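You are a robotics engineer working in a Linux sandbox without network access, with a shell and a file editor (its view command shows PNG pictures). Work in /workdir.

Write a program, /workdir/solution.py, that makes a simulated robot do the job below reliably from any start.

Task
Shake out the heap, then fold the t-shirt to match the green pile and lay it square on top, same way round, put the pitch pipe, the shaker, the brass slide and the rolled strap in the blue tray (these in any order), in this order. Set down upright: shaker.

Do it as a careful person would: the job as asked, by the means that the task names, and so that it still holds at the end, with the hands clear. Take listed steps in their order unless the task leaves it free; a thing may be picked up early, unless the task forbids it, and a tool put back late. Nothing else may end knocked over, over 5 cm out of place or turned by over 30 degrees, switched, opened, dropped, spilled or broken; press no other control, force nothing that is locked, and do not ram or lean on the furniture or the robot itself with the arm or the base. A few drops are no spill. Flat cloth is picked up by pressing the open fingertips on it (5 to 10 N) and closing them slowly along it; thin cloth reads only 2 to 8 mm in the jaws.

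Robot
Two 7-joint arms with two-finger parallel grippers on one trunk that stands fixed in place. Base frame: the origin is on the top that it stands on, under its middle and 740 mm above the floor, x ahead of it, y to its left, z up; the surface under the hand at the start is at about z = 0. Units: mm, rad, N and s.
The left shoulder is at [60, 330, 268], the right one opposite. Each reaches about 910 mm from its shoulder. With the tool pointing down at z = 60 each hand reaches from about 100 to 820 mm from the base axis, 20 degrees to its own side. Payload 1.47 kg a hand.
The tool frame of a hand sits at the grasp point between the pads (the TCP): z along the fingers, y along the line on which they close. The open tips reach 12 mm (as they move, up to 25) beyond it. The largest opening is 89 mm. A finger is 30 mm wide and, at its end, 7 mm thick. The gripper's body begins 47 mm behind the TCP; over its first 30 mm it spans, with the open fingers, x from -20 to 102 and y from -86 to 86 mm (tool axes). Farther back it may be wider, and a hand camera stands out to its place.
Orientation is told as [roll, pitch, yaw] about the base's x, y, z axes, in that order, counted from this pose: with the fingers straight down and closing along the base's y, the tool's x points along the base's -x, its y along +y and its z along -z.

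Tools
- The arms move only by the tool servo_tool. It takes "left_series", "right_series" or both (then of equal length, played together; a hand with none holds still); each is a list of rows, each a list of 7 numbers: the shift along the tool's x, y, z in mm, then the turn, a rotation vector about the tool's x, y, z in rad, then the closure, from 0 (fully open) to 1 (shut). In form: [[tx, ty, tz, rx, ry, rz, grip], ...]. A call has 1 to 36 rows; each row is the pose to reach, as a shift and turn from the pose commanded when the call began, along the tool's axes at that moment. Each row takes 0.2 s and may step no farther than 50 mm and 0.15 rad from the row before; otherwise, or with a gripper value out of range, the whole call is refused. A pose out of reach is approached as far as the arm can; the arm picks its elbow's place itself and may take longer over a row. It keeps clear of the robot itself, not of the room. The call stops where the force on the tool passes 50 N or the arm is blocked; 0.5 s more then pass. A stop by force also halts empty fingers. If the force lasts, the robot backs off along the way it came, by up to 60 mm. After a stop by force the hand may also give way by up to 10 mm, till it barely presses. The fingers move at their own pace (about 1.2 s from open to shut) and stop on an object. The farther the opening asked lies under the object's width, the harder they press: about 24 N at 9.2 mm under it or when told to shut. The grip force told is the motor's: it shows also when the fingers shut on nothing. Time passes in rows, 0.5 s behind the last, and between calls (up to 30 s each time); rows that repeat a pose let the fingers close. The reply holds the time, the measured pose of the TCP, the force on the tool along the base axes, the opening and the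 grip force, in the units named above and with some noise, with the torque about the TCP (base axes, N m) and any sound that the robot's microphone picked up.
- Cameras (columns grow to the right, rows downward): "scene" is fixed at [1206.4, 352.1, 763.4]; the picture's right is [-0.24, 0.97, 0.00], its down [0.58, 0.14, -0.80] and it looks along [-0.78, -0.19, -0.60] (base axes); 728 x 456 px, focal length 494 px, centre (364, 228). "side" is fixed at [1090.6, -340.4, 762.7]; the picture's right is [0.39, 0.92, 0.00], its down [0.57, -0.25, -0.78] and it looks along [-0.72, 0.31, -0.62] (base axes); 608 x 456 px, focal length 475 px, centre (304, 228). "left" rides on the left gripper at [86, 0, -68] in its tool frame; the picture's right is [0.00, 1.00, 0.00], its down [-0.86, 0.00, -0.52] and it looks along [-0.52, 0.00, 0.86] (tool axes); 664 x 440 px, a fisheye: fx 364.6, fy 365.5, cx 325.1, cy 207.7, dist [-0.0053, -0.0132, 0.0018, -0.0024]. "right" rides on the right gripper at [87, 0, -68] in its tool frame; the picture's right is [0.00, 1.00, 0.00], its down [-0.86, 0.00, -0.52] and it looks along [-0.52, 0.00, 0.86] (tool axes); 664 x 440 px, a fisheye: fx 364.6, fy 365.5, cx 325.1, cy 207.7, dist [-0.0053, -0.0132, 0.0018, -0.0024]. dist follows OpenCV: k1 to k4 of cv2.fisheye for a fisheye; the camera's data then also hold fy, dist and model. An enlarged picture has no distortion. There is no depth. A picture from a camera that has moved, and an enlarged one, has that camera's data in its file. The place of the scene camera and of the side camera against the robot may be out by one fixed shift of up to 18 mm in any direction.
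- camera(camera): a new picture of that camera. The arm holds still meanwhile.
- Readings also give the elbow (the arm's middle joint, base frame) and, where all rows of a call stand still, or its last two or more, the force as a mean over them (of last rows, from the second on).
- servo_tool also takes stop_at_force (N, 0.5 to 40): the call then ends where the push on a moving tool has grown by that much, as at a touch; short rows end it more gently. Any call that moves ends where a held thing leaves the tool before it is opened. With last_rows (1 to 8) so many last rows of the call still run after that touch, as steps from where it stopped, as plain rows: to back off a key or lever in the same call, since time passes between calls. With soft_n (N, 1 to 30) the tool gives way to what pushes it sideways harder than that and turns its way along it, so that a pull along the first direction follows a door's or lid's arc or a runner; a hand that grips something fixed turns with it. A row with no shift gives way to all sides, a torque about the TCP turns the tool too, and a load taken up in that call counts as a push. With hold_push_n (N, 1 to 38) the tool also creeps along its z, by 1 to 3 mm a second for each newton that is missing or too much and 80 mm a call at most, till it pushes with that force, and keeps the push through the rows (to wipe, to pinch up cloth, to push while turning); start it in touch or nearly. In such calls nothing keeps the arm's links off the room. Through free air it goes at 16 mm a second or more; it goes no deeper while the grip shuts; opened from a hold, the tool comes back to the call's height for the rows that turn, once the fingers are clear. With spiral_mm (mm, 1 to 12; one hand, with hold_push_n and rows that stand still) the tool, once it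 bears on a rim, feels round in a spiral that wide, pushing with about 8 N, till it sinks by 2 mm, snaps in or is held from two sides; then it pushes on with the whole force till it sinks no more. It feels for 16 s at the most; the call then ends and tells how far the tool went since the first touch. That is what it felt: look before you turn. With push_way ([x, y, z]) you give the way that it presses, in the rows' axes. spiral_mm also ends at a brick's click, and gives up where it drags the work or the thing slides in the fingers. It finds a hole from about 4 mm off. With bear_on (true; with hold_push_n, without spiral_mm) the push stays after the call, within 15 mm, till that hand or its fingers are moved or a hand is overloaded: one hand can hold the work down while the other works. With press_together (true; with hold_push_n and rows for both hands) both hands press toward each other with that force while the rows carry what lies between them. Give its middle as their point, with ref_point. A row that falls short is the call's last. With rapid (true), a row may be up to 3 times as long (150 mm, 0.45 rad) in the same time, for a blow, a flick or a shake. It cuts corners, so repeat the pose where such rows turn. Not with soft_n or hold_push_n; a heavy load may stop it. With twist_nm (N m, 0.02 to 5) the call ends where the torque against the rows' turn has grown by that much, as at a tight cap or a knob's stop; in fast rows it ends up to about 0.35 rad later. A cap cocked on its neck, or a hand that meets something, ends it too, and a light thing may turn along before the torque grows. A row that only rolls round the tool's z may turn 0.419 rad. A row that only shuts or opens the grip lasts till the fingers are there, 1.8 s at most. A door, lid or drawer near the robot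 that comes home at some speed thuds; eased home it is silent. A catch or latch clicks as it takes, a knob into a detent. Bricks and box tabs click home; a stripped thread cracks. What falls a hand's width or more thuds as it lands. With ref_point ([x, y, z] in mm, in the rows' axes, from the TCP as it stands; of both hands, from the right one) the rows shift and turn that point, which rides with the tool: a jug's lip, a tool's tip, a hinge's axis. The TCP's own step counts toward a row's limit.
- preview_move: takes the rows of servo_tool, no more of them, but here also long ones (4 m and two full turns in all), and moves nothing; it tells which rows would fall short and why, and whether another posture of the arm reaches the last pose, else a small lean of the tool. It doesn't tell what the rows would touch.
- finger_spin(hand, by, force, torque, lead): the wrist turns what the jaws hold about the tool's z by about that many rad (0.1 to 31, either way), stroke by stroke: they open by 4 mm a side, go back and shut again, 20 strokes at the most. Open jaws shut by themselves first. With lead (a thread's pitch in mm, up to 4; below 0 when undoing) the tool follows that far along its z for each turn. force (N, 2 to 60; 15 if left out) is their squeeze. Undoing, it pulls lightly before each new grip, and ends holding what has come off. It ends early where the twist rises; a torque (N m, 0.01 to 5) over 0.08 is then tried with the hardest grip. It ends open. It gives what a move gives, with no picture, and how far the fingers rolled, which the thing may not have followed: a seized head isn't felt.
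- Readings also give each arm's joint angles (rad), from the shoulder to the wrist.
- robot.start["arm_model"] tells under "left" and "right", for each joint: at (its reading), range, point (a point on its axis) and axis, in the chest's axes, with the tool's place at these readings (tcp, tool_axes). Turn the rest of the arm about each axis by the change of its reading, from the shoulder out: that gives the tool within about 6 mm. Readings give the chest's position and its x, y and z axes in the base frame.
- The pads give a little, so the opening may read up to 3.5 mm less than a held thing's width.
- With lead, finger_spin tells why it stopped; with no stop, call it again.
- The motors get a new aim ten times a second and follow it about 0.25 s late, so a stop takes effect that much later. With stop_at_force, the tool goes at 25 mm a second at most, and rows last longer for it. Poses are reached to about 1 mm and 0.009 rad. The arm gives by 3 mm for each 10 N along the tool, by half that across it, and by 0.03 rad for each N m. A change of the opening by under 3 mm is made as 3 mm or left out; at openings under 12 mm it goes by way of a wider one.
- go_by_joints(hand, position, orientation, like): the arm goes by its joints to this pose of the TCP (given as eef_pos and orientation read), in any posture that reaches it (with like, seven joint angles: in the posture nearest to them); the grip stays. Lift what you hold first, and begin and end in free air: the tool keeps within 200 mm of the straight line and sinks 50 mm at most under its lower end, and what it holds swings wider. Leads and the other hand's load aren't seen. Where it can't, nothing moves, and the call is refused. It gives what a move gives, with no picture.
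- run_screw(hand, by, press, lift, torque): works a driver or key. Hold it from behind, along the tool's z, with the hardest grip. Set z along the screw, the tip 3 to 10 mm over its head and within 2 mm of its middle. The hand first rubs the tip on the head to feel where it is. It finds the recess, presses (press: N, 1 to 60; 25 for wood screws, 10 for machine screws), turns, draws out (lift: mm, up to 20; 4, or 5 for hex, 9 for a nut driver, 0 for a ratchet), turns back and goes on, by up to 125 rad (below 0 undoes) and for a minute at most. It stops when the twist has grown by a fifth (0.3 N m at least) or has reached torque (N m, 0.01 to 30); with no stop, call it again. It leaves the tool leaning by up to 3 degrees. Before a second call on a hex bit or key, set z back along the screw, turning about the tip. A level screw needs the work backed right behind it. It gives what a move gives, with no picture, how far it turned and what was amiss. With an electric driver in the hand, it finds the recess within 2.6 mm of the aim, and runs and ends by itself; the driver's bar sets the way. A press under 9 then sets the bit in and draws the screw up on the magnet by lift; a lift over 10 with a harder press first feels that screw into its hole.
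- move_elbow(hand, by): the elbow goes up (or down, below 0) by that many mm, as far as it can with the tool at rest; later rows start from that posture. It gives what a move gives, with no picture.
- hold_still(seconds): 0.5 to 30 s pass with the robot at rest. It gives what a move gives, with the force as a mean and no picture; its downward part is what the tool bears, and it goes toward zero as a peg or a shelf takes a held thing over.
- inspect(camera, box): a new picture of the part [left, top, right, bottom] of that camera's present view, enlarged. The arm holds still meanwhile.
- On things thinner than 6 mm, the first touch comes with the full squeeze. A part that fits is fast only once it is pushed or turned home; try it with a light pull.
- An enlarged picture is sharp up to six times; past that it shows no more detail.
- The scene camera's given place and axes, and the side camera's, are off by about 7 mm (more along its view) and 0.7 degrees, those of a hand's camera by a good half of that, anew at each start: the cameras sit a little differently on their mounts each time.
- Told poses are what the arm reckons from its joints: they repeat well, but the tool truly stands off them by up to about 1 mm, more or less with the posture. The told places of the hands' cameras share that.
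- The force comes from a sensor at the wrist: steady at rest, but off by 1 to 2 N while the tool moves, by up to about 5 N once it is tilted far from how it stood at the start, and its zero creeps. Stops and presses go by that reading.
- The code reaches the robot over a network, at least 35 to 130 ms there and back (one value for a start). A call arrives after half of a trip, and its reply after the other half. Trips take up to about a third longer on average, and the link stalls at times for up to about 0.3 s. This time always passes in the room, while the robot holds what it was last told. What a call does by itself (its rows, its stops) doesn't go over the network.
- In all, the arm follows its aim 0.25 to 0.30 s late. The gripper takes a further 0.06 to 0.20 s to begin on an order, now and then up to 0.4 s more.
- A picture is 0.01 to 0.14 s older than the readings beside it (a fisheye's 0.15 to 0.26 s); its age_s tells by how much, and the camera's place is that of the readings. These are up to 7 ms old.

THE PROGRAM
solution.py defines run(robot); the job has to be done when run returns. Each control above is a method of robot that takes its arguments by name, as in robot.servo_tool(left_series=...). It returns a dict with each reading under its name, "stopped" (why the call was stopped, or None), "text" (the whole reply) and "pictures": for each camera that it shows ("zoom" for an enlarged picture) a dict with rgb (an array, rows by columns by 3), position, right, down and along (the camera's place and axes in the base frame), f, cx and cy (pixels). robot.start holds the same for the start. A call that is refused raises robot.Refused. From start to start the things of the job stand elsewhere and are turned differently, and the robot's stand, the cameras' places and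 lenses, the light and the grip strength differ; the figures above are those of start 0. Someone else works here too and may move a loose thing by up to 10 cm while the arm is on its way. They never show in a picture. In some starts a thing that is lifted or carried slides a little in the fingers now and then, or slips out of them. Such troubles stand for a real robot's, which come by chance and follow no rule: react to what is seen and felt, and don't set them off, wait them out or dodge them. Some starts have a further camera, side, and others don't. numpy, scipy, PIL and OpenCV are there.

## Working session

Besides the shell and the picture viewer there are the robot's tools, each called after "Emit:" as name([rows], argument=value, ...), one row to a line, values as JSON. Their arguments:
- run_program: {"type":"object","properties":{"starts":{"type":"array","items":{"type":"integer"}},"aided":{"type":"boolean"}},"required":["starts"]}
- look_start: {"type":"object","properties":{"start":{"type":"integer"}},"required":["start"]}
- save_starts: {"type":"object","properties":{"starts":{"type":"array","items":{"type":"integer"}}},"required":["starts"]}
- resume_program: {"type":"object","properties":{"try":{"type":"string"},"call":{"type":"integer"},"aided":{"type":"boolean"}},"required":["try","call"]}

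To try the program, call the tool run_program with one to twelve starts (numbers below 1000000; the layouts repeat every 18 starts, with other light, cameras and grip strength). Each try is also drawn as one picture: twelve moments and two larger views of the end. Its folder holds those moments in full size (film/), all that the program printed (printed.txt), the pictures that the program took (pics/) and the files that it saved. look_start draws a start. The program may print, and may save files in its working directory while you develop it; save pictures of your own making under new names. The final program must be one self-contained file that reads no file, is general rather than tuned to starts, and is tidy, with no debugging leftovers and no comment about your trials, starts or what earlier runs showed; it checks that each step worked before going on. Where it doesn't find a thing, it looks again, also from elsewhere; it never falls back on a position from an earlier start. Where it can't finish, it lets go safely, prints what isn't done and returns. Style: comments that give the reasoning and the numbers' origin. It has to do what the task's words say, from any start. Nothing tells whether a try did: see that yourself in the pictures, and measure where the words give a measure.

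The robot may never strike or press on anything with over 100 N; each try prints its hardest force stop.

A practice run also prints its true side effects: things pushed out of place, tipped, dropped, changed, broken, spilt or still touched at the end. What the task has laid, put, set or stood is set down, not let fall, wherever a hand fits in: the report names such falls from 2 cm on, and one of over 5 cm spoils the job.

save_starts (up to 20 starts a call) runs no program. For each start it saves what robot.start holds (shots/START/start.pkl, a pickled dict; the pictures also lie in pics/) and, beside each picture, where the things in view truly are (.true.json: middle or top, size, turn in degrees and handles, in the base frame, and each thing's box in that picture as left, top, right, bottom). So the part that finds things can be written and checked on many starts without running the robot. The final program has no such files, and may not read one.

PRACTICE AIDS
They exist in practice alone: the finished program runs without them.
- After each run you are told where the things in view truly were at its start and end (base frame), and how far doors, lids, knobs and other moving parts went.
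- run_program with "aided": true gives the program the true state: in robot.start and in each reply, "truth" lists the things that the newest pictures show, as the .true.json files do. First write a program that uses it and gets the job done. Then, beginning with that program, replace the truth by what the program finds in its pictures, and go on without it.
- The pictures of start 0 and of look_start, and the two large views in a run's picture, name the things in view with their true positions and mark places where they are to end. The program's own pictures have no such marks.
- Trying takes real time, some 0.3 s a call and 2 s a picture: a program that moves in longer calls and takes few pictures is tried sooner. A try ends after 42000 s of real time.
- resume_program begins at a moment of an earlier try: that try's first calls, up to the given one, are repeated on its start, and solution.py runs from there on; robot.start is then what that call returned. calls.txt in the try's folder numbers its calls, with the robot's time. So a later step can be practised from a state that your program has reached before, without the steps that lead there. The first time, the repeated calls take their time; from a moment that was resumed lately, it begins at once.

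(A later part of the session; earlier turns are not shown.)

View /workdir/viz/a.jpg

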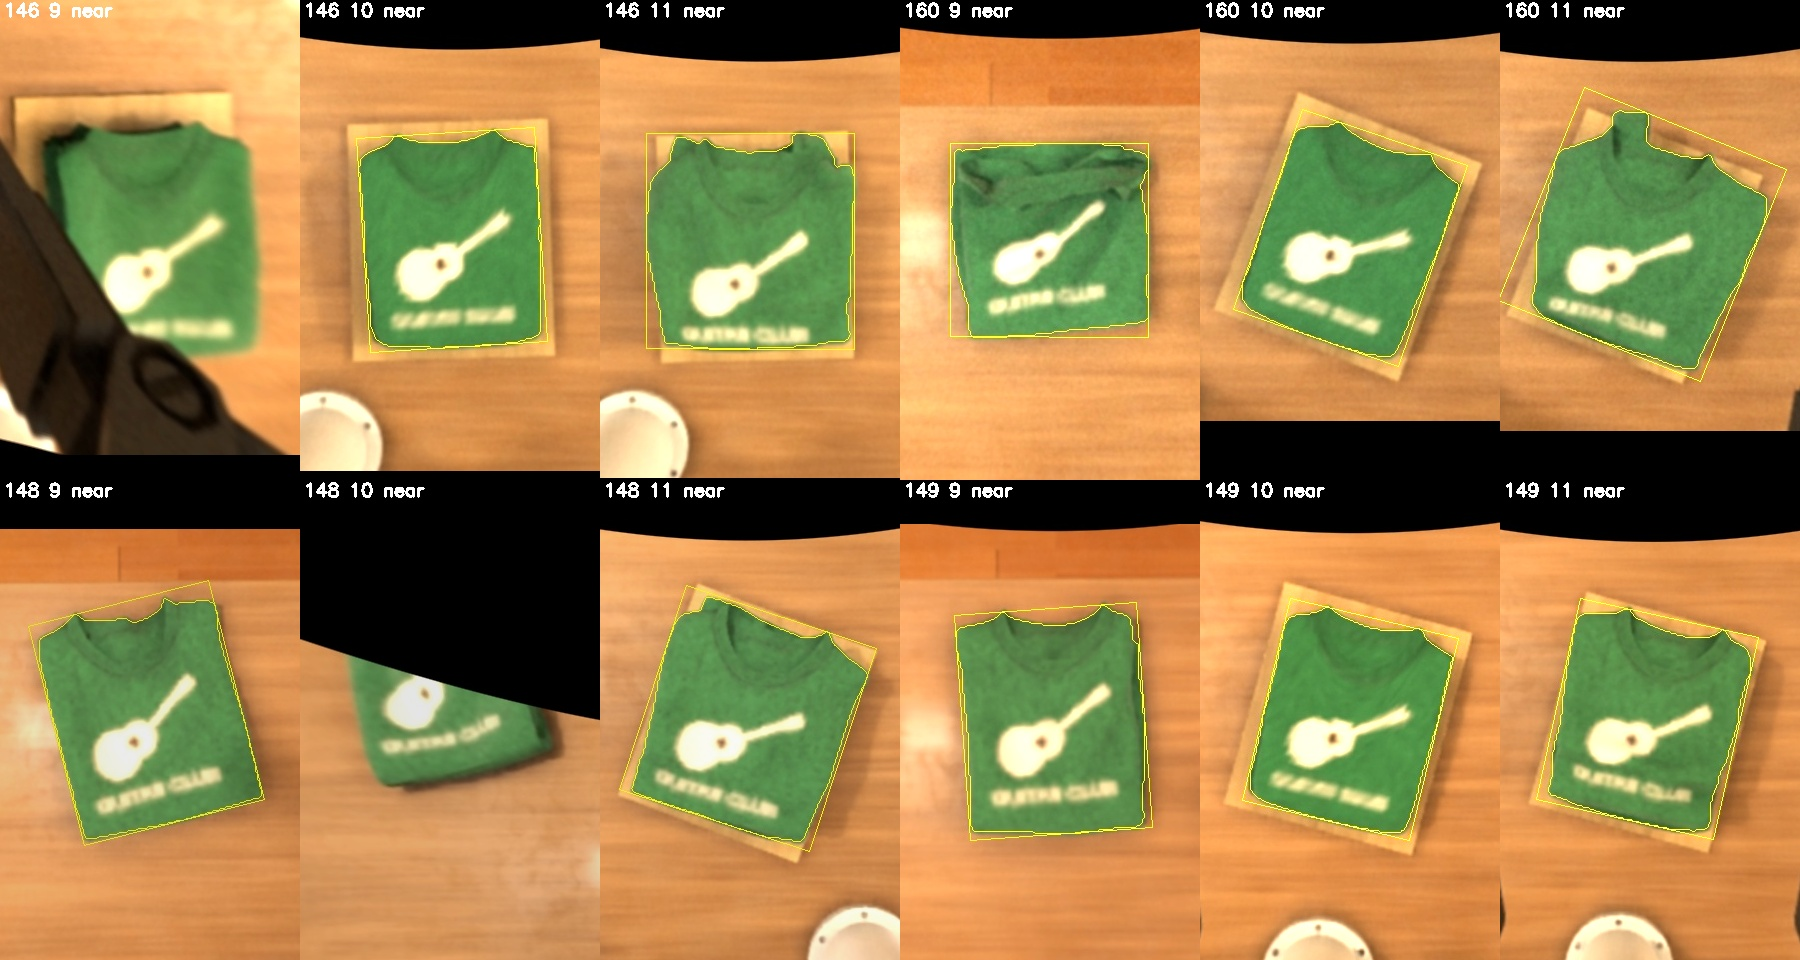

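```bash
cd /workdir; ls; wc -l src/*; cat build.sh; cat src/a_core.py
```

```text
__pycache__
build.sh
dev
pics
runs
shots
solution.py
src
src_014
start0
viz
  478 src/a_core.py
  506 src/b_cloth.py
  292 src/c_things.py
   73 src/d_run.py
   30 src/t_dry.py
   15 src/t_things.py
    6 src/t_var.py
 1400 total
#!/bin/bash
# usage: build.sh [extra files]  -> development build
cd /workdir; cat src/a_core.py src/b_cloth.py src/c_things.py src/d_run.py "$@" > solution.py; python3 -m py_compile solution.py && wc -l solution.py
"""Shake out a t-shirt, fold it onto its pile, and put four small things in the tray.

All places come from the hand cameras. Their pictures are redrawn as plans seen from straight
above, so that outlines can be measured in the base frame. Units: mm, rad, N.
"""
import os, re, time  #D
from collections import namedtuple
from itertools import islice, permutations, product

import cv2
import numpy as np
from scipy.optimize import least_squares
from scipy.spatial.transform import Rotation

HANDS = ("left", "right")
SIDE = {"left": 1, "right": -1}
AHEAD = np.array([1.0, 0.0])
# From the robot's description and its arm model.
SHOULDER = {"left": np.array([60.0, 330.0]), "right": np.array([60.0, -330.0])}
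SHOULDER_Z = 268.0
WRIST_BACK, WRIST_ASIDE = 247.0, 76.0  # the wrist's place behind and beside the TCP
ARM_SPAN = 622.0                       # shoulder to wrist, just short of a stretched elbow
ARM_FOLDED = 205.0                     # the wrist's least distance from the arm's upright axis
FULL_OPENING = 89.0
FINGER_HALF_WIDTH = 15.0
TOOL_DOWN = np.diag([-1.0, 1.0, -1.0])
MOUNT_SPREAD = np.array([0.007, 0.007, 4, 4])  # how far a hand camera may be off, in rad and mm


class Trouble(Exception):
    """A step did not work."""


def log(*a):  #D
    with open('log.txt', 'a') as f: print(*a, file=f)  #D
np.set_printoptions(precision=2, suppress=True, linewidth=200, legacy='1.25')  #D
import signal  #D
def _stuck(*a): raise SystemError('too much processor time')  #D
try: signal.signal(signal.SIGVTALRM, _stuck)  #D
except ValueError: pass  #D
signal.setitimer(signal.ITIMER_VIRTUAL, 400, 5)  #D
START = int((re.search(r'start(\d+)', os.getcwd()) or [0, 0])[1])  #D
# ---------------------------------------------------------------- plane geometry

Box = namedtuple("Box", "centre axis length width")


def unit(v):
    return np.asarray(v, float) / (np.linalg.norm(v) + 1e-9)


def perp(v):
    return np.array([-v[1], v[0]])


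def heading(v):
    return np.arctan2(v[1], v[0])


def way_of(angle):
    return np.array([np.cos(angle), np.sin(angle)])


def wrap(angle):
    return (angle + np.pi) % (2 * np.pi) - np.pi


def distance(a, b):
    return np.linalg.norm(np.subtract(a, b), axis=-1)


def turned(v, angle):
    return np.cos(angle) * np.asarray(v) + np.sin(angle) * perp(v)


def hull(points):
    return cv2.convexHull(np.float32(points))[:, 0]


def area(outline):
    return cv2.contourArea(np.float32(outline))


def resample(outline):
    """Points 2 mm apart, running anticlockwise: the inside lies to their left."""
    if cv2.contourArea(np.float32(outline), True) < 0:
        outline = outline[::-1]
    p = np.vstack([outline, outline[:1]])
    run = np.r_[0, np.cumsum(distance(p[1:], p[:-1]))]
    at = np.arange(0, run[-1], 2.0)
    return np.c_[np.interp(at, run, p[:, 0]), np.interp(at, run, p[:, 1])]


def box_along(outline, axis):
    u, v = outline @ axis, outline @ perp(axis)
    centre = (u.max() + u.min()) / 2 * axis + (v.max() + v.min()) / 2 * perp(axis)
    return Box(centre, axis, np.ptp(u), np.ptp(v))


def box_of(outline, near=AHEAD):
    """The smallest rectangle round an outline, with its axis as near to `near` as may be."""
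    angle = np.radians(cv2.minAreaRect(np.float32(outline))[2])
    return box_along(outline, max((way_of(angle + k * np.pi / 2) for k in range(4)), key=lambda a: a @ near))


def box_fill(outline):
    box = box_of(outline)
    return area(outline) / (box.length * box.width)


def box_corners(box, margin=0.0):
    u, v = (box.length / 2 + margin) * box.axis, (box.width / 2 + margin) * perp(box.axis)
    return box.centre + np.array([u + v, v - u, -u - v, u - v])


def to_box(box, xy):
    return (np.asarray(xy) - box.centre) @ np.array([box.axis, perp(box.axis)]).T


def from_box(box, u, v):
    return box.centre + u * box.axis + v * perp(box.axis)


def outside_box(box, xy):
    """How far points lie outside a box; below zero inside it."""
    return (np.abs(to_box(box, xy)) - [box.length / 2, box.width / 2]).max(-1)


# ---------------------------------------------------------------- pictures

def project(pic, points):
    """Pixels of points of the base frame in a hand camera's fisheye picture."""
    d = np.asarray(points, float) - pic["position"]
    x, y, z = d @ pic["right"], d @ pic["down"], d @ pic["along"]
    r = np.hypot(x, y) + 1e-9
    t = np.arctan2(r, z)
    scale = t * np.polyval([*pic["dist"][::-1], 1], t * t) / r
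    return np.stack([pic["cx"] + pic["f"] * x * scale, pic["cy"] + pic["fy"] * y * scale], -1)


class Plan:
    """A picture redrawn from straight above, true for what lies on the level z.

    Rows run along x and columns along y; `span` is (x from, x to, y from, y to).
    """

    def __init__(self, pic, z, span=(60, 800, -850, 850), mm=2.0):
        self.eye, self.z, self.mm = np.asarray(pic["position"], float), z, mm
        self.origin = np.array([span[0], span[2]], float)
        x, y = np.meshgrid(np.arange(span[0], span[1], mm), np.arange(span[2], span[3], mm), indexing="ij")
        u, v = np.moveaxis(project(pic, np.dstack([x, y, np.full(x.shape, z)])).astype(np.float32), -1, 0)
        rows, columns = pic["rgb"].shape[:2]
        self.seen = (u > 1) & (u < columns - 2) & (v > 1) & (v < rows - 2)
        self.rgb = cv2.remap(cv2.GaussianBlur(np.float32(pic["rgb"]), (0, 0), 0.7), u, v, cv2.INTER_LINEAR)
        r, g, b = np.moveaxis(self.rgb, -1, 0)
        # Wood, fingers and print all hold more red than green, the tray more blue.
        self.green = self.seen & (g > 1.05 * r + 2) & (g > 1.2 * b + 2)

    def on_level(self, points):
        """Where points in space show in this plan."""
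        d = np.asarray(points, float) - self.eye
        return self.eye[:2] + d[..., :2] * (self.z - self.eye[2]) / d[..., 2:]

    def fill(self, polygon):
        cells = np.round((polygon - self.origin)[:, ::-1] / self.mm).astype(np.int32)
        return cv2.fillPoly(np.zeros(self.seen.shape, np.uint8), [cells], 1) > 0

    def shows_whole(self, outline):
        """Whether the outline keeps clear of the picture's edge."""
        inner = cv2.erode(np.uint8(self.seen), np.ones((5, 5), np.uint8), borderValue=0)
        return bool(inner[self.fill(outline)].all())

    def outlines(self, mask, least):
        """Outlines of the mask's patches of over `least` mm2, the largest first."""
        kernel = np.ones((3, 3), np.uint8)
        mask = cv2.morphologyEx(cv2.morphologyEx(np.uint8(mask), cv2.MORPH_OPEN, kernel), cv2.MORPH_CLOSE, kernel)
        found = [c[:, 0, ::-1] * self.mm + self.origin
                 for c in cv2.findContours(mask, cv2.RETR_EXTERNAL, cv2.CHAIN_APPROX_NONE)[0]]
        return sorted((resample(c) for c in found if area(c) > least), key=area, reverse=True)


def remounted(pic, error):
    """The picture with its camera turned about, and shifted along, its own right and down by `error`."""
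    axes = np.column_stack([pic["right"], pic["down"], pic["along"]])
    right, down, along = (axes @ Rotation.from_rotvec([*error[:2], 0]).as_matrix()).T
    return {**pic, "position": pic["position"] + axes[:, :2] @ error[2:], "right": right, "down": down, "along": along}


def mount_error(pairs):
    """The error of a camera's mount, from pairs of pictures taken at one spot but facing opposite ways.

    The error shifts the two plans of a pair against each other: a turn by more from higher up,
    a shift by the same from any height. Errors about and along the line of sight don't show, and matter little.
    """
    level, sights = 20.0, []
    for pair in pairs:
        x, y, _ = pair[0]["position"]
        plans = [Plan(pic, level, (x - 220, x + 220, y - 220, y + 220), mm=1.0) for pic in pair]
        first, second = (np.uint8(np.clip(110 * p.rgb[..., 1] / np.median(p.rgb[..., 1][plans[0].seen & plans[1].seen]), 0, 255)) for p in plans)
        shared = cv2.erode(np.uint8(plans[0].seen & plans[1].seen), np.ones((41, 41), np.uint8))
        spots = cv2.goodFeaturesToTrack(first, 120, 0.02, 8, mask=shared, blockSize=7)
        if spots is None:
            continue
        there = cv2.calcOpticalFlowPyrLK(first, second, spots, None, winSize=(31, 31))[0]
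        back = cv2.calcOpticalFlowPyrLK(second, first, there, None, winSize=(31, 31))[0]
        sure = distance(back, spots)[:, 0] < 0.7
        for pic, cells in zip(pair, (spots, there)):
            points = np.c_[cells[sure, 0, ::-1] + plans[0].origin, np.full(sure.sum(), level)]
            sights.append((pic, (points - pic["position"]) @ np.column_stack([pic["right"], pic["down"], pic["along"]])))

    def misfit(error):
        places = []
        for pic, rays in sights:
            pic = remounted(pic, error)
            rays = rays @ np.array([pic["right"], pic["down"], pic["along"]])
            places.append(pic["position"][:2] + rays[:, :2] * (level - pic["position"][2]) / rays[:, 2:])
        # The last term keeps near zero what the pictures leave open.
        return np.concatenate([(a - b).ravel() for a, b in zip(places[::2], places[1::2])] + [error / MOUNT_SPREAD])

    error = least_squares(misfit, np.zeros(4), loss="soft_l1", x_scale=MOUNT_SPREAD).x
    log('mount', error * np.repeat([57.3, 1], 2), [len(s[1]) for s in sights[::2]], np.median(np.abs(misfit(error * 0))), np.median(np.abs(misfit(error))))  #D
    return error


def sketch(name, plan, lines=(), points=()):  #D
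    k = plan.mm  #D
    im = np.clip(cv2.resize(plan.rgb[:, :, ::-1], None, fx=k, fy=k, interpolation=cv2.INTER_CUBIC) * 1.2, 0, 255).astype(np.uint8)  #D
    cell = lambda xy: np.round((np.asarray(xy) - plan.origin)[..., ::-1] + k / 2).astype(np.int32)  #D
    for l in lines: cv2.polylines(im, [cell(l)], True, (0, 255, 255), 1)  #D
    for p in points: cv2.circle(im, tuple(int(v) for v in cell(p)), 4, (0, 0, 255), -1)  #D
    sketch.n = getattr(sketch, 'n', 0) + 1  #D
    cv2.imwrite(f'k{sketch.n:02d}_{name}.jpg', im[::-1, ::-1])  #D
    log('SKETCH', sketch.n, name, plan.origin, im.shape[:2], time.strftime('%H:%M:%S'))  #D
# ---------------------------------------------------------------- arms
# A pose is [x, y, z, lean x, lean y, yaw, closure]. The tool is turned by the yaw about the
# vertical and then tilted so that the fingers point the way of the lean, by the lean's length.

def other(hand):
    return "left" if hand == "right" else "right"


def hand_at(xy):
    return "left" if xy[1] > 0 else "right"


def closure(opening):
    return 1 - opening / FULL_OPENING


def tip_depth(opening):
    """How far the tips reach past the TCP: they swing on an arc, from 25 mm to 12 when open."""
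    return 25 - 13 * (max(opening - 25, 0) / 64) ** 2


def tool_axes(pose):
    tilt = Rotation.from_rotvec([pose[4], -pose[3], 0])
    return (tilt * Rotation.from_rotvec([0, 0, pose[5]])).as_matrix() @ TOOL_DOWN


def lean_and_yaw(orientation):
    axes = Rotation.from_euler("xyz", orientation).as_matrix() @ TOOL_DOWN
    lean = unit(axes[:2, 2]) * np.arccos(np.clip(-axes[2, 2], -1, 1))
    upright = Rotation.from_rotvec([-lean[1], lean[0], 0]).as_matrix() @ axes @ TOOL_DOWN
    return np.r_[lean, heading(upright[:2, 0])]


def yaw_for(hand, xy, camera_way):
    """The yaw that puts the camera on that side of the tool, the fingers closing across it.

    The last joint turns 350 degrees, centred on the camera pointing away from the shoulder.
    """
    middle = heading(np.asarray(xy[:2]) - SHOULDER[hand]) - np.pi
    return middle + wrap(heading(-np.asarray(camera_way)) - middle)


def lean_to_reach(hand, point, way=None, lean=(0, 0), span=ARM_SPAN, folded=ARM_FOLDED):
    """`lean`, changed as little as may be along `way` so that the arm is neither stretched nor cramped."""
    way = unit(np.asarray(point[:2]) - SHOULDER[hand]) if way is None else way
    changes = np.array(sorted(np.arange(-65, 66) * 0.02, key=abs))
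    leans = np.asarray(lean) + changes[:, None] * way
    tilt = np.linalg.norm(leans, axis=1, keepdims=True) + 1e-9
    fingers = np.hstack([leans / tilt * np.sin(tilt), -np.cos(tilt)])
    wrist = np.asarray(point[:3]) - WRIST_BACK * fingers - np.r_[SHOULDER[hand], SHOULDER_Z]
    along = (wrist * fingers).sum(1)
    reach = np.hypot(along, distance(wrist, along[:, None] * fingers) - WRIST_ASIDE)
    strain = np.maximum(np.maximum(reach - span, folded - np.hypot(wrist[:, 0], wrist[:, 1])), 0)
    return leans[np.argmin(strain)]


def make_pose(hand, point, camera_way, opening=0.0, lean=None):
    lean = lean_to_reach(hand, point) if lean is None else lean
    return np.r_[point, lean, yaw_for(hand, point, camera_way), closure(opening)]


def moved(pose, by=(0, 0), up=0.0, opening=None):
    pose = pose + np.r_[by, up, 0, 0, 0, 0]
    if opening is not None:
        pose[6] = closure(opening)
    return pose


def reaching(hand, pose):
    """The pose with what further lean the arm needs to get there."""
    return np.r_[pose[:3], lean_to_reach(hand, pose, lean=pose[3:5]), pose[5:]]


def aside(hand):
    """Where an idle hand waits, out of the other's way and view."""
    return make_pose(hand, [330, SIDE[hand] * 580, 380], AHEAD, FULL_OPENING)


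def in_turn(*stations):
    """From poses of the hands at each station to each hand's list of poses."""
    return {hand: [station[hand] for station in stations] for hand in stations[0]}


class Arms:
    """Moves the hands through poses of the base frame."""

    def __init__(self, robot):
        self.robot, self.reply, self.aim = robot, robot.start, {}
        self.mount = {hand: np.zeros(4) for hand in HANDS}
        for hand in HANDS:
            # A reading gives the yaw within a turn only; the vertical joints tell which turn.
            q = self.reply[hand + "_joint angles"]
            yaw = -SIDE[hand] * (q[0] + q[2] - q[4] - q[6]) - np.pi
            self.aim[hand] = np.r_[np.zeros(5), yaw, closure(self.opening(hand))]
            self.read_pose(hand)
        self.posture = {}
        self.travel({})
        self.posture = {hand: self.reply[hand + "_joint angles"] for hand in HANDS}

    def opening(self, hand):
        return self.reply[hand + "_width"]

    def upward_force(self, hand):
        return self.reply[hand + "_force"][2]

    def read_pose(self, hand):
        aim = self.aim[hand]
        aim[:3] = self.reply[hand + "_eef_pos"]
        aim[3:6] += wrap(lean_and_yaw(self.reply[hand + "_orientation"]) - aim[3:6])

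    def paths(self, goals, step=45.0, turn=0.14):
        """Straight runs through each hand's goals, cut into rows that keep the hands in step."""
        paths = {hand: [self.aim[hand]] for hand in goals}
        for station in zip(*(np.atleast_2d(poses) for poses in goals.values())):
            changes = [goal - path[-1] for goal, path in zip(station, paths.values())]
            rows = max(max(np.linalg.norm(d[:3]) / step, (np.hypot(d[3], d[4]) + abs(d[5])) / turn, 1) for d in changes)
            shares = np.linspace(0, 1, int(np.ceil(rows)) + 1)[1:, None]
            for change, path in zip(changes, paths.values()):
                path.extend(path[-1] + shares * change)
        return {hand: path[1:] for hand, path in paths.items()}

    def series(self, paths):
        arguments = {}
        for hand, path in paths.items():
            start, back = self.aim[hand], tool_axes(self.aim[hand]).T
            arguments[hand + "_series"] = [
                np.r_[back @ (pose[:3] - start[:3]), Rotation.from_matrix(back @ tool_axes(pose)).as_rotvec(),
                      np.clip(pose[6], 0, 1)].tolist() for pose in path]
        return arguments

    def play(self, paths, **options):
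        """Runs the rows; returns why they were stopped, or None."""
        for first in range(0, len(next(iter(paths.values()))), 36):
            part = {hand: path[first:first + 36] for hand, path in paths.items()}
            t0, w0 = self.reply['t'], time.time()  #D
            self.reply = self.robot.servo_tool(**self.series(part), **options)
            r = self.reply  #D
            note = [l[:190] for l in r["text"].split("\n") if not l.startswith(("left_", "right_", "t:", "chest", "stops so far")) and "joints allow" not in l]  #D
            log(f"  t={r['t']:.1f} dt={r['t']-t0:.1f} wall={time.time()-w0:.0f} n={len(next(iter(part.values())))}", options or "", *[f"{h[0]}:{r[h+'_eef_pos']} e={distance(r[h+'_eef_pos'], p[-1][:3]):.0f} F{r[h+'_force']} w={self.opening(h)}" for h, p in part.items()], *note)  #D
            for hand, path in part.items():
                self.aim[hand] = path[-1].copy()
                # Pressing makes the arm give by a few mm; more than that means it fell short.
                if self.reply["stopped"] or distance(self.reply[hand + "_eef_pos"], path[-1][:3]) > 9:
                    self.read_pose(hand)
            if self.reply["stopped"]:
                return self.reply["stopped"]
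        return None

    def go(self, goals, step=45.0, turn=0.14, **options):
        stopped = self.play(self.paths(goals, step, turn), **options)
        if stopped:
            raise Trouble("a move was stopped: " + str(stopped))
        if any(distance(self.aim[hand][:3], np.atleast_2d(poses)[-1, :3]) > 40 for hand, poses in goals.items()):
            raise Trouble("a move fell short")

    def hurry(self, goals):
        self.go(goals, step=110, turn=0.35, rapid=True)

    def feel(self, goals, step, force):
        """Goes toward the goals till the tool meets that force; tells whether it did."""
        return bool(self.play(self.paths(goals, step), stop_at_force=force))

    def grip(self, hands, opening):
        self.go({hand: moved(self.aim[hand], opening=opening) for hand in hands})

    def can_reach(self, goals):
        paths = self.paths(goals, step=150, turn=0.6)
        try:
            return "every row is in reach" in self.robot.preview_move(**self.series(paths))["text"]
        except self.robot.Refused:
            return False

    def travel(self, goals, clear=170):
        """Up over all that stands on the table and on through the goals; an idle hand stands aside."""
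        def route(hand):
            risen = reaching(hand, moved(self.aim[hand], up=max(clear - self.aim[hand][2], 0)))
            return [risen, *goals.get(hand, [aside(hand)] * max(map(len, goals.values()), default=1))]

        try:
            self.hurry({hand: route(hand) for hand in HANDS})
        except Trouble:
            log('UNTANGLE')  #D
            self.untangle()
            self.hurry({hand: route(hand) for hand in HANDS})

    def untangle(self):
        """Takes the arms aside by their joints; one may have to wait till the other has gone."""
        waiting = list(self.posture)
        for hand in waiting * 2:
            if hand not in waiting:
                continue
            pose = aside(hand)
            orientation = Rotation.from_matrix(tool_axes(pose) @ TOOL_DOWN).as_euler("xyz")
            try:
                self.reply = self.robot.go_by_joints(hand=hand, position=pose[:3].tolist(), orientation=orientation.tolist(),
                                                     like=list(self.posture[hand]))
            except self.robot.Refused as e:  #D
                log('refused', hand, e)  #D
                continue  #D
            except self.robot.Refused:
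                continue
            self.aim[hand][:6] = pose[:6]
            self.read_pose(hand)
            waiting.remove(hand)

    def picture(self, hand):
        r = self.robot.camera(camera=hand)  #D
        self.truth = {t['name']: t for t in r.get('truth') or []}  #D
        t = self.truth.get('green t-shirt')  #D
        if t: log('  TRUTH', t.get('own_corners'), t.get('neck'), t.get('top_z'), t.get('lies_open'))  #D
        return remounted(r["pictures"][hand], self.mount[hand])  #D
        return remounted(self.robot.camera(camera=hand)["pictures"][hand], self.mount[hand])

    def calibrate(self, spots):
        """Finds how each camera sits on its mount, over a spot where there is something to see."""
        pictures = {hand: [] for hand in spots}
        for height, side in ((600, 1), (300, 1), (300, -1), (600, -1)):
            self.travel({hand: [view_pose(hand, xy, height, side * perp(unit(xy - SHOULDER[hand])))] * 2
                         for hand, xy in spots.items()})
            for hand in spots:
                pictures[hand].append(self.picture(hand))
        for hand, (high, low, low_turned, high_turned) in pictures.items():
            self.mount[hand] = mount_error([(high, high_turned), (low, low_turned)])

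    def look(self, xy, height, hand=None):
        """A picture from that height over the place, or from as near to it as the arm gets."""
        hand = hand or hand_at(xy)
        # The pose is given twice, as rapid rows cut corners and the picture lags the readings.
        self.travel({hand: [view_pose(hand, xy, height)] * 2})
        return self.picture(hand)


def view_pose(hand, xy, height, way=AHEAD):
    """The camera is tilted 0.54 rad toward the fingers; a lean of 0.37 has it look nearly straight
    down, from 56 mm beside the TCP and 94 mm above it."""
    point, lean = np.r_[xy - 56 * way, height - 94.0], 0.37 * way
    for _ in range(50):
        # This high up, the arm is never cramped.
        needed = lean_to_reach(hand, point, lean=lean, folded=0)
        if distance(needed, lean) < 0.25:
            break
        point[:2] += 10 * unit(SHOULDER[hand] - point[:2])
    return make_pose(hand, point, way, FULL_OPENING, needed)
```

```bash
cd /workdir; sed -n 1,420p src/b_cloth.py
```

```text
# ---------------------------------------------------------------- seeing the shirt

# `pile` is the rectangle of the pile's top, its axis toward the collar, and `top` its height.
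# `lane` is the y of the free strip of table in which the shirt is spread, and `far` the x
# up to which the table is known to reach.
Bench = namedtuple("Bench", "pile top lane far")
SMALLEST_SHIRT = 12000  # mm2; a third of a folded one


def print_area(plan, outline):
    inside = cv2.erode(np.uint8(plan.fill(outline)), np.ones((9, 9), np.uint8)) > 0
    return (inside & ~plan.green).sum() * plan.mm ** 2


def pile_box(outline):
    """The rectangle round a folded shirt, its axis toward the notch of the collar."""
    def notch(box):
        u, v = to_box(box, outline).T
        return box.length / 2 - u[np.abs(v) < 20].max()

    axis = box_of(outline).axis
    return max((box_along(outline, turned(axis, k * np.pi / 2)) for k in range(4)), key=notch)


def outline_near(arms, xy, level):
    """The outline of the green thing that lies about there, on that level."""
    for height in (450, 620):
        plan = Plan(arms.look(xy + [20, 0], height), level, mm=1.0)
        for outline in plan.outlines(plan.green, SMALLEST_SHIRT):
            if distance(outline.mean(0), xy) < 120 and plan.shows_whole(outline):
                sketch('near', plan, [outline, box_corners(box_of(outline))])  #D
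                return outline
    raise Trouble("the pile was not found again")


def see_shirt(arms, bench, about=None, height=635):
    """The outline of the shirt, in the lane unless told otherwise, and the area of its print that shows."""
    # From 635 mm up, the camera sees 265 mm ahead.
    about = (bench.far - 255, bench.lane) if about is None else about
    for shift in ((0, 0), (60, 0), (0, 150), (0, -150)):
        plan = Plan(arms.look(np.add(about, shift), height), 4)
        # The pile is as green as the shirt, which may touch it.
        block = [np.r_[corner, z] for corner in box_corners(bench.pile, 9) for z in (4, bench.top + 2)]
        outlines = plan.outlines(plan.green & ~plan.fill(hull(plan.on_level(block))), SMALLEST_SHIRT)
        if outlines and plan.shows_whole(outlines[0]):
            see_shirt.plan = plan  #D
            return outlines[0], print_area(plan, outlines[0])
        height = 635
    raise Trouble("the shirt was not found")


def corners(outline):
    """Where the outline turns by over 0.7 rad, judged over 18 mm to each side."""
    before, after = outline - np.roll(outline, 9, 0), np.roll(outline, -9, 0) - outline
    turn = wrap(heading(after.T) - heading(before.T))
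    sharpest = np.max([np.roll(turn, k) for k in range(-7, 8)], 0)
    return np.flatnonzero((turn >= sharpest) & (turn > 0.7))


def along_outline(outline, i, mm):
    return outline[(i + np.asarray(mm, int) // 2) % len(outline)]


def spot_in_corner(outline, i):
    """A place for both fingertips in the middle of a corner, and the way in which the corner opens."""
    way = unit(sum(unit(along_outline(outline, i, mm) - outline[i]) for mm in (20, -20)))
    return outline[i] + 18 * way, way


def spot_by_corner(outline, i):
    """A place beside a corner, just within the longer straight edge from it, and that edge's way."""
    def straight(sense):
        for length in range(16, len(outline), 2):
            edge = along_outline(outline, i, sense * np.arange(0, length + 1, 2)) - outline[i]
            if np.abs(edge @ perp(unit(edge[-1]))).max() > 5:
                return length
        return 0

    sense = max((1, -1), key=straight)
    way = unit(along_outline(outline, i, 40 * sense) - along_outline(outline, i, 4 * sense))
    return outline[i] + 20 * way + 9 * sense * perp(way), way


def far_tips(outline):
    """The corners for the left and the right hand: the tips of the sleeves, as far as one can tell.

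    Where the shoulders lie open, the tips are 490 mm apart with a nearly straight edge between
    them. In a heap, the corners that lie farthest apart are the best guess.
    """
    def worth(pair):
        i, j = pair
        chord = distance(outline[i], outline[j])
        edge = 2 * min(abs(i - j), len(outline) - abs(i - j))
        return chord + 0.3 * (outline[i, 1] - outline[j, 1]) + 300 * (chord > 440 and edge < 1.2 * chord)

    pairs = list(permutations(corners(outline), 2))
    if not pairs:
        raise Trouble("the shirt shows no corners")
    return max(pairs, key=worth)


def hem_corners(outline):
    """The left and the right end of the hem if it lies open at the far side, else None."""
    i, j = (np.argmax(outline @ [1, 0.6 * side]) for side in (1, -1))
    across = unit(outline[i] - outline[j])
    edge = np.roll(outline, -j, 0)[:(i - j) % len(outline) + 1]
    straight = np.abs((edge - outline[j]) @ perp(across)).max() < 25
    # The body is 305 mm wide, and its sides leave the hem at right angles.
    square = all(abs((along_outline(outline, k, mm) - outline[k]) @ across) < 30 for k, mm in ((i, 80), (j, -80)))
    return (outline[i], outline[j]) if straight and square and 275 < distance(outline[i], outline[j]) < 340 else None


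def between_sides(box, outline, first, last):
    """The box, laid midway between the outline's sides as they run from `first` to `last` along its axis."""
    u, v = to_box(box, outline).T
    sides = [(first < u) & (u < last) & (side * v > 40) for side in (1, -1)]
    if min(map(np.count_nonzero, sides)) < 20:
        raise Trouble("the shirt has lost its shape")
    left, right = (np.polyfit(u[on], v[on], 1) for on in sides)
    slope, middle = (left + right) / 2
    return Box(from_box(box, 0, middle), turned(box.axis, slope), box.length, left[1] - right[1])


def body_box(outline, left, right):
    """The rectangle of a spread shirt without its sleeves, its axis from the collar to the hem."""
    hem = Box((left + right) / 2, -perp(unit(left - right)), 0, 0)
    # The sides give a truer middle line than the corners, which the fingers have disturbed.
    return to_ends(between_sides(hem, outline, -200, -25), outline)


def near_edge(box, outline, aside):
    """How far along the box's axis the cloth begins, so far to either side of its middle."""
    u, v = to_box(box, outline).T
    return max(u[np.abs(v - aside * side) < 6].min(initial=0) for side in (1, -1))


def to_ends(body, outline):
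    """The body's rectangle, drawn out from the tips of the collar to the hem."""
    u, v = to_box(body, outline).T
    neck, hem = u[np.abs(v) < 80].min(), np.median(u[(np.abs(v) < 70) & (u > u.max() - 40)])
    return body._replace(centre=from_box(body, (neck + hem) / 2, 0), length=hem - neck)


# ---------------------------------------------------------------- handling cloth

def tip_pose(hand, point, camera_way, opening, lean):
    """The pose that has the lowest edge of the fingertips at the point's height."""
    pose = make_pose(hand, point, camera_way, opening, lean)
    axes = tool_axes(pose)
    pose[:3] += [0, 0, FINGER_HALF_WIDTH * abs(axes[2, 0])] - tip_depth(opening) * axes[:, 2]
    return pose


def pinch_pose(hand, xy, camera_way, least_tilt=0.0):
    """Both fingertips on flat cloth. The hand tilts in the fingers' own plane, so they press alike."""
    lean = lean_to_reach(hand, [*xy, 25], camera_way, span=ARM_SPAN + 8)
    if np.linalg.norm(lean) < least_tilt:
        lean = least_tilt * camera_way
    return tip_pose(hand, [*xy, 0.3], camera_way, 26, lean)


def approach(hand, pose):
    """Poses 150 and 100 mm over a pinch."""
    return [reaching(hand, moved(pose, up=150)), moved(pose, up=100)]


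def pinch(arms, poses, inward, push=5.5):
    """Presses the open tips on the cloth and shuts them; a hand that misses tries nearer to `inward`."""
    arms.travel({hand: approach(hand, pose) for hand, pose in poses.items()}, clear=150)
    unloaded = {hand: arms.upward_force(hand) for hand in poses}
    for _ in range(3):
        arms.go({hand: [moved(pose, up=30), moved(pose, up=9), pose] for hand, pose in poses.items()})
        for _ in range(3):
            excess = {hand: arms.upward_force(hand) - unloaded[hand] - push for hand in poses}
            # The arm gives by 0.3 mm for each newton.
            nearer = {hand: moved(arms.aim[hand], up=np.clip(0.33 * more, -2, 9))
                      for hand, more in excess.items() if not -0.55 * push < more < push}
            if not nearer:
                break
            arms.go(nearer)
        arms.grip(poses, 0)
        # Two layers read 2 mm or more.
        poses = {hand: moved(pose, by=8 * unit(inward - pose[:2])) for hand, pose in poses.items() if arms.opening(hand) < 1.2}
        if not poses:
            return
        log('MISSED PINCH', list(poses))  #D
    raise Trouble("the cloth could not be pinched")


def carry(arms, goals, **options):
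    """Moves hands that hold cloth, and checks that they still do."""
    arms.go({hand: [moved(pose, opening=0) for pose in poses] for hand, poses in goals.items()}, **options)
    if min(map(arms.opening, goals)) < 0.8:
        raise Trouble("the cloth slipped out of the fingers")


def release(arms, sweeps):
    """Opens, and sweeps low before rising, which draws the fingers out of cloth that hooks round them."""
    def path(hand, sweep):
        opened = moved(arms.aim[hand], opening=38)
        return [opened, moved(opened, sweep, 10), reaching(hand, moved(opened, sweep, 70))]

    arms.go({hand: path(hand, sweep) for hand, sweep in sweeps.items()})


# ---------------------------------------------------------------- shaking out

def side_by_side(x, y, half_gap, z):
    """Both hands, shut, to either side of y. Their cameras point inward, clear of the cloth below."""
    points = {hand: [x, y + SIDE[hand] * half_gap, z] for hand in HANDS}
    return {hand: make_pose(hand, point, [0, -SIDE[hand]], 0, lean_to_reach(hand, point, span=600))
            for hand, point in points.items()}


def shake(arms, x, y, half_gap, low, high):
    arms.play(in_turn(*(side_by_side(x, y, half_gap, z) for z in (low, high, low, high, high))), rapid=True)


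def drag_within_reach(arms, outline, i, hand):
    """If `hand` can't pinch that corner, the other one drags it nearer; tells whether it did."""
    def tilt(xy):
        return np.linalg.norm(lean_to_reach(hand, [*xy, 20], span=ARM_SPAN + 8))

    spot, way = spot_in_corner(outline, i)
    # Tilted by over 0.8 rad, the fingers no longer gather the cloth.
    if tilt(spot) < 0.79:
        return False
    way_to_go = next((mm for mm in range(0, 300, 5) if tilt(spot + [0, SIDE[hand] * mm]) < 0.55), 300)
    shift = np.array([-10, SIDE[hand] * (way_to_go + 8)])
    helper = other(hand)
    pinch(arms, {helper: pinch_pose(helper, spot, way, 0.4)}, outline.mean(0), push=4)
    carry(arms, {helper: [moved(arms.aim[helper], 15 * unit(shift), 8), moved(arms.aim[helper], shift, 5)]})
    release(arms, {helper: (0, 0)})
    return True


def shake_by_sleeves(arms, bench, outline, heaped):
    """Lifts the shirt by two far tips, pulls it taut, shakes it and lays it down toward the robot."""
    tips = dict(zip(HANDS, far_tips(outline)))
    for hand, i in tips.items():
        if drag_within_reach(arms, outline, i, hand):
            return
    poses = {}
    for hand, i in tips.items():
        spot, way = spot_by_corner(outline, i) if heaped and hand == hand_at(outline.mean(0)) else spot_in_corner(outline, i)
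        # A hand that reaches far has to tilt away from its shoulder; beside a heap, a tilt keeps the camera off it.
        if np.linalg.norm(lean_to_reach(hand, [*spot, 20], span=ARM_SPAN + 8)) > 0.3:
            way = unit(spot - SHOULDER[hand])
        poses[hand] = pinch_pose(hand, spot, way, 0.35 * (heaped and hand != hand_at(outline.mean(0))))
    sketch('tips', see_shirt.plan, [outline], [p[:2] + 24.5 * tool_axes(p)[:2, 2] for p in poses.values()])  #D
    pinch(arms, poses, outline.mean(0), push=4.5)
    # Held at 430 mm, the shirt hangs clear of the table and of the pile; both arms reach that near the middle.
    y = np.clip(bench.lane, -120, 170)
    toward = np.sign(bench.lane - outline[:, 1].mean())
    lifted = {hand: moved(arms.aim[hand], (-25, 30 * (SIDE[hand] + toward)), 130) for hand in HANDS}
    carry(arms, in_turn(lifted, side_by_side(520, y, 200, 430)))
    arms.feel({hand: moved(arms.aim[hand], (0, 75 * SIDE[hand])) for hand in HANDS}, step=5, force=2.5)
    half_gap = (arms.aim["left"][1] - arms.aim["right"][1]) / 2 - 4
    shake(arms, 520, y, half_gap, 340, 430)
    arms.robot.camera(camera='scene')  #D
    # The lower edge lands at the far side, and the hands close in so that the sleeves stay within the lane.
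    x = min(bench.far - 15, 680)
    carry(arms, in_turn(side_by_side(x, bench.lane, half_gap, 360), side_by_side(x - 255, bench.lane, half_gap - 20, 130),
                        side_by_side(max(x - 340, 290), bench.lane, min(half_gap, 185), 48)))
    release(arms, {hand: (0, 0) for hand in HANDS})


def shake_by_hem(arms, bench, left, right):
    """Lifts the shirt by the corners of its hem, shakes it and casts it down flat, the collar near."""
    across = unit(left - right)
    spots = {"left": left - 18 * across + 11 * perp(across), "right": right + 18 * across + 11 * perp(across)}
    pinch(arms, {hand: pinch_pose(hand, spot, -SIDE[hand] * across) for hand, spot in spots.items()},
          (left + right) / 2 + 200 * perp(across))
    half_gap = distance(*spots.values()) / 2 + 2
    carry(arms, in_turn(side_by_side(left[0] - 140, bench.lane, half_gap, 220), side_by_side(300, bench.lane, half_gap, 485)))
    shake(arms, 300, bench.lane, half_gap, 420, 510)
    start, end = np.array([190, 465]), np.array([min(bench.far - 35, 670), 38])
    carry(arms, in_turn(side_by_side(start[0], bench.lane, half_gap, start[1])))
    # A brisk cast, forward a little ahead of downward, lands the shoulders first and drags the sleeves open.
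    cast = start + (end - start) * np.array([(0.24, 0.16), (0.47, 0.38), (0.69, 0.62), (0.87, 0.84), (1, 1), (1, 1)])
    arms.play(in_turn(*(side_by_side(x, bench.lane, half_gap, z) for x, z in cast)), rapid=True)
    release(arms, {hand: (10, 0) for hand in HANDS})


def spread_shirt(arms, bench, about):
    """Shakes the shirt out till it lies flat and face down; returns its outline and its body."""
    outline, _ = see_shirt(arms, bench, about, 420)
    for _ in range(6):
        hem = hem_corners(outline)
        log('SPREAD', hem, area(outline), time.strftime('%H:%M:%S'))  #D
        if hem:
            shake_by_hem(arms, bench, *hem)
        else:
            # Spread out, the shirt covers 140000 mm2.
            shake_by_sleeves(arms, bench, outline, heaped=area(outline) < 60000)
        outline, printed = see_shirt(arms, bench)
        sketch('spread', see_shirt.plan, [outline])  #D
        hem = hem_corners(outline)
        # From the collar to the hem it measures 425 mm; its print, on the chest, covers 4000 mm2.
        if hem and np.ptp(outline @ perp(unit(hem[0] - hem[1]))) > 405 and printed < 1000:
            return outline, body_box(outline, *hem)
    raise Trouble("the shirt would not lie flat and face down")


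# ---------------------------------------------------------------- folding

def flap_path(start, end, level, end_level):
    """Points on a flattened half circle: the flap stays slack, so the rest is not dragged along."""
    span = distance(start, end)
    return [np.r_[(start + end) / 2 + (start - end) / 2 * np.cos(t), (0.36 * span + 8) * np.sin(t) + level + (end_level - level) * t / np.pi]
            for t in np.linspace(0, np.pi, max(5, int(span / 30)) + 1)]


def fold_flap(arms, body, start, end, end_level):
    """One hand, whichever reaches better, takes the cloth at `start` over to `end` (in the body's axes)."""
    start, end = from_box(body, *start), from_box(body, *end)

    def awkward(hand):
        reach = distance([start, end], SHOULDER[hand])
        return max(reach.max() - 640, 2 * (ARM_FOLDED - reach.min()), 0) + 0.01 * reach.max()

    hand = min(HANDS, key=awkward)
    pinch(arms, {hand: pinch_pose(hand, start, body.axis)}, body.centre)
    carry(arms, {hand: [tip_pose(hand, point, body.axis, 0, lean_to_reach(hand, point + [0, 0, 25]))
                        for point in flap_path(start, end, 0, end_level)[1:]]})
    release(arms, {hand: 22 * unit(end - start)})


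def sleeve_spot(body, outline, side, along):
    """A place just within a sleeve's opening, about so far along from the collar, in the body's axes."""
    u, v = to_box(body, outline).T
    return to_box(body, outline[np.argmax(side * v - 0.7 * np.abs(u + body.length / 2 - along))]) - [0, 13 * side]


def fold_sides(arms, bench, flat, body):
    """Folds both sides in, to the pile's width; returns the outline and the rectangle of the strip."""
    def mirrored(v):
        # The roll of the fold and the cloth in the jaws take up some 17 mm.
        return np.sign(v) * (bench.pile.width + 17) - v

    def look():
        outline = see_shirt(arms, bench)[0]
        sketch('fold', see_shirt.plan, [outline, box_corners(body._replace(width=bench.pile.width))])  #D
        return outline

    def fold_hem_corners(outline):
        u, v = to_box(body, outline).T
        done = False
        for side in (1, -1):
            i = np.argmax(np.where(u > body.length / 2 - 120, side * v + 0.8 * u, -np.inf))
            log('hem corner', side, u[i] - body.length / 2, v[i])  #D
            if side * v[i] > bench.pile.width / 2 + 22:
                start = (u[i] - 16, v[i] - 11 * side)
                if not VAR['hem_first']: start = to_box(body, spot_in_corner(outline, i)[0])  #D
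                fold_flap(arms, body, start, (body.length / 2 - 16 - VAR['short'], mirrored(side * (body.width / 2 - 11 + VAR['hem_in']))), 11)
                done = True
        return look() if done else outline

    outline = flat
    if VAR['hem_first']:  #D
        outline = fold_hem_corners(outline)
    for side, level in ((1, 11), (-1, 16)):
        # Folding the hem has drawn the sleeves in and toward the hem. The picture before tells their
        # true length, and taking them back as they go over keeps the side seams taut.
        spot = sleeve_spot(body, outline, side, VAR['sleeve'])
        reach = max(side * spot[1], side * sleeve_spot(body, flat, side, VAR['sleeve'] - VAR['back'])[1])
        log('sleeve', side, spot + [body.length / 2, 0], reach)  #D
        fold_flap(arms, body, spot, (spot[0] - VAR['back'], mirrored(side * (reach + VAR['extra']))), level)
    outline = fold_hem_corners(look())
    strip = to_ends(between_sides(body, outline, 50 - body.length / 2, body.length / 2 - 25), outline)
    u, v = to_box(strip, outline).T  #D
    log('STRIP', strip, to_box(body, strip.centre), [[round(side * (side * v[np.abs(u - at) < 6]).max()) for side in (1, -1)] for at in np.linspace(-strip.length / 2 + 45, strip.length / 2 - 20, 7)])  #D
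    check_size("strip", box_along(outline, strip.axis), body.length, bench.pile.width)
    return outline, strip


def check_size(name, box, length, width):
    """Beyond 45 mm, a fold has come undone or the cloth has bunched."""
    if max(abs(box.length - length), abs(box.width - width)) > 45:
        raise Trouble(f"the {name} measures {box.length:.0f} by {box.width:.0f} mm")


# Ways for one of two hands to hold a band of cloth by its side: which way the camera points
# (1 inward, -1 outward), how far the fingers tilt inward, and how far the hand is turned.
# An inward camera needs a tilt that lifts it over the other hand.
HOLDS = [(camera, tilt, turn) for camera, tilts in ((-1, (0.15, 0.3, 0.42)), (1, (0.45, 0.6, 0.78)))
         for tilt in tilts for turn in (0, 0.4, -0.4, 0.8, -0.8)]
# The point midway between the two hands' fingertips, the band's axis, half the hands' gap, and their opening.
Station = namedtuple("Station", "point axis half_gap opening")


def held_path(hand, hold, stations):
    """How awkward that hold is along the stations, and the hand's poses at them."""
    camera, tilt, turn = hold
    poses, extra = [], []
    for point, axis, half_gap, opening in stations:
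        inward = -SIDE[hand] * perp(axis)
        # Tilted fingers touch with their outer corner.
        tip = point - np.r_[(half_gap - 12 * np.sin(tilt)) * inward, 0]
        way = turned(inward, turn)
        lean = tilt * way
        for _ in range(2):
            lean = lean_to_reach(hand, tip_pose(hand, tip, way, 0, lean), lean=tilt * way)
        poses.append(tip_pose(hand, tip, camera * way, opening, lean))
        extra.append(distance(lean, tilt * way))
    last = max(k for k, station in enumerate(stations) if not station.opening)
    camera_low = min((tool_axes(poses[k]) @ [102, 0, -47 - 24])[2] for k in (0, last)) < 15
    unwinds = np.abs(np.diff([pose[5] for pose in poses])).max() > 2
    # At the pinch, any further lean would lift one fingertip off the cloth.
    return abs(turn) + 0.3 * tilt + 6 * extra[0] + extra[last] + 100 * (camera_low or unwinds), poses


def carry_with_both(arms, held, leaving, push, inward):
    """Pinches a band of cloth with both hands at the first station, carries it, lets go and withdraws.

    The arms work close together, so the whole way is tried out first, the way out included.
    """
    def reached(paths):
        return arms.can_reach({hand: approach(hand, poses[0]) + poses for hand, poses in paths.items()})
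```

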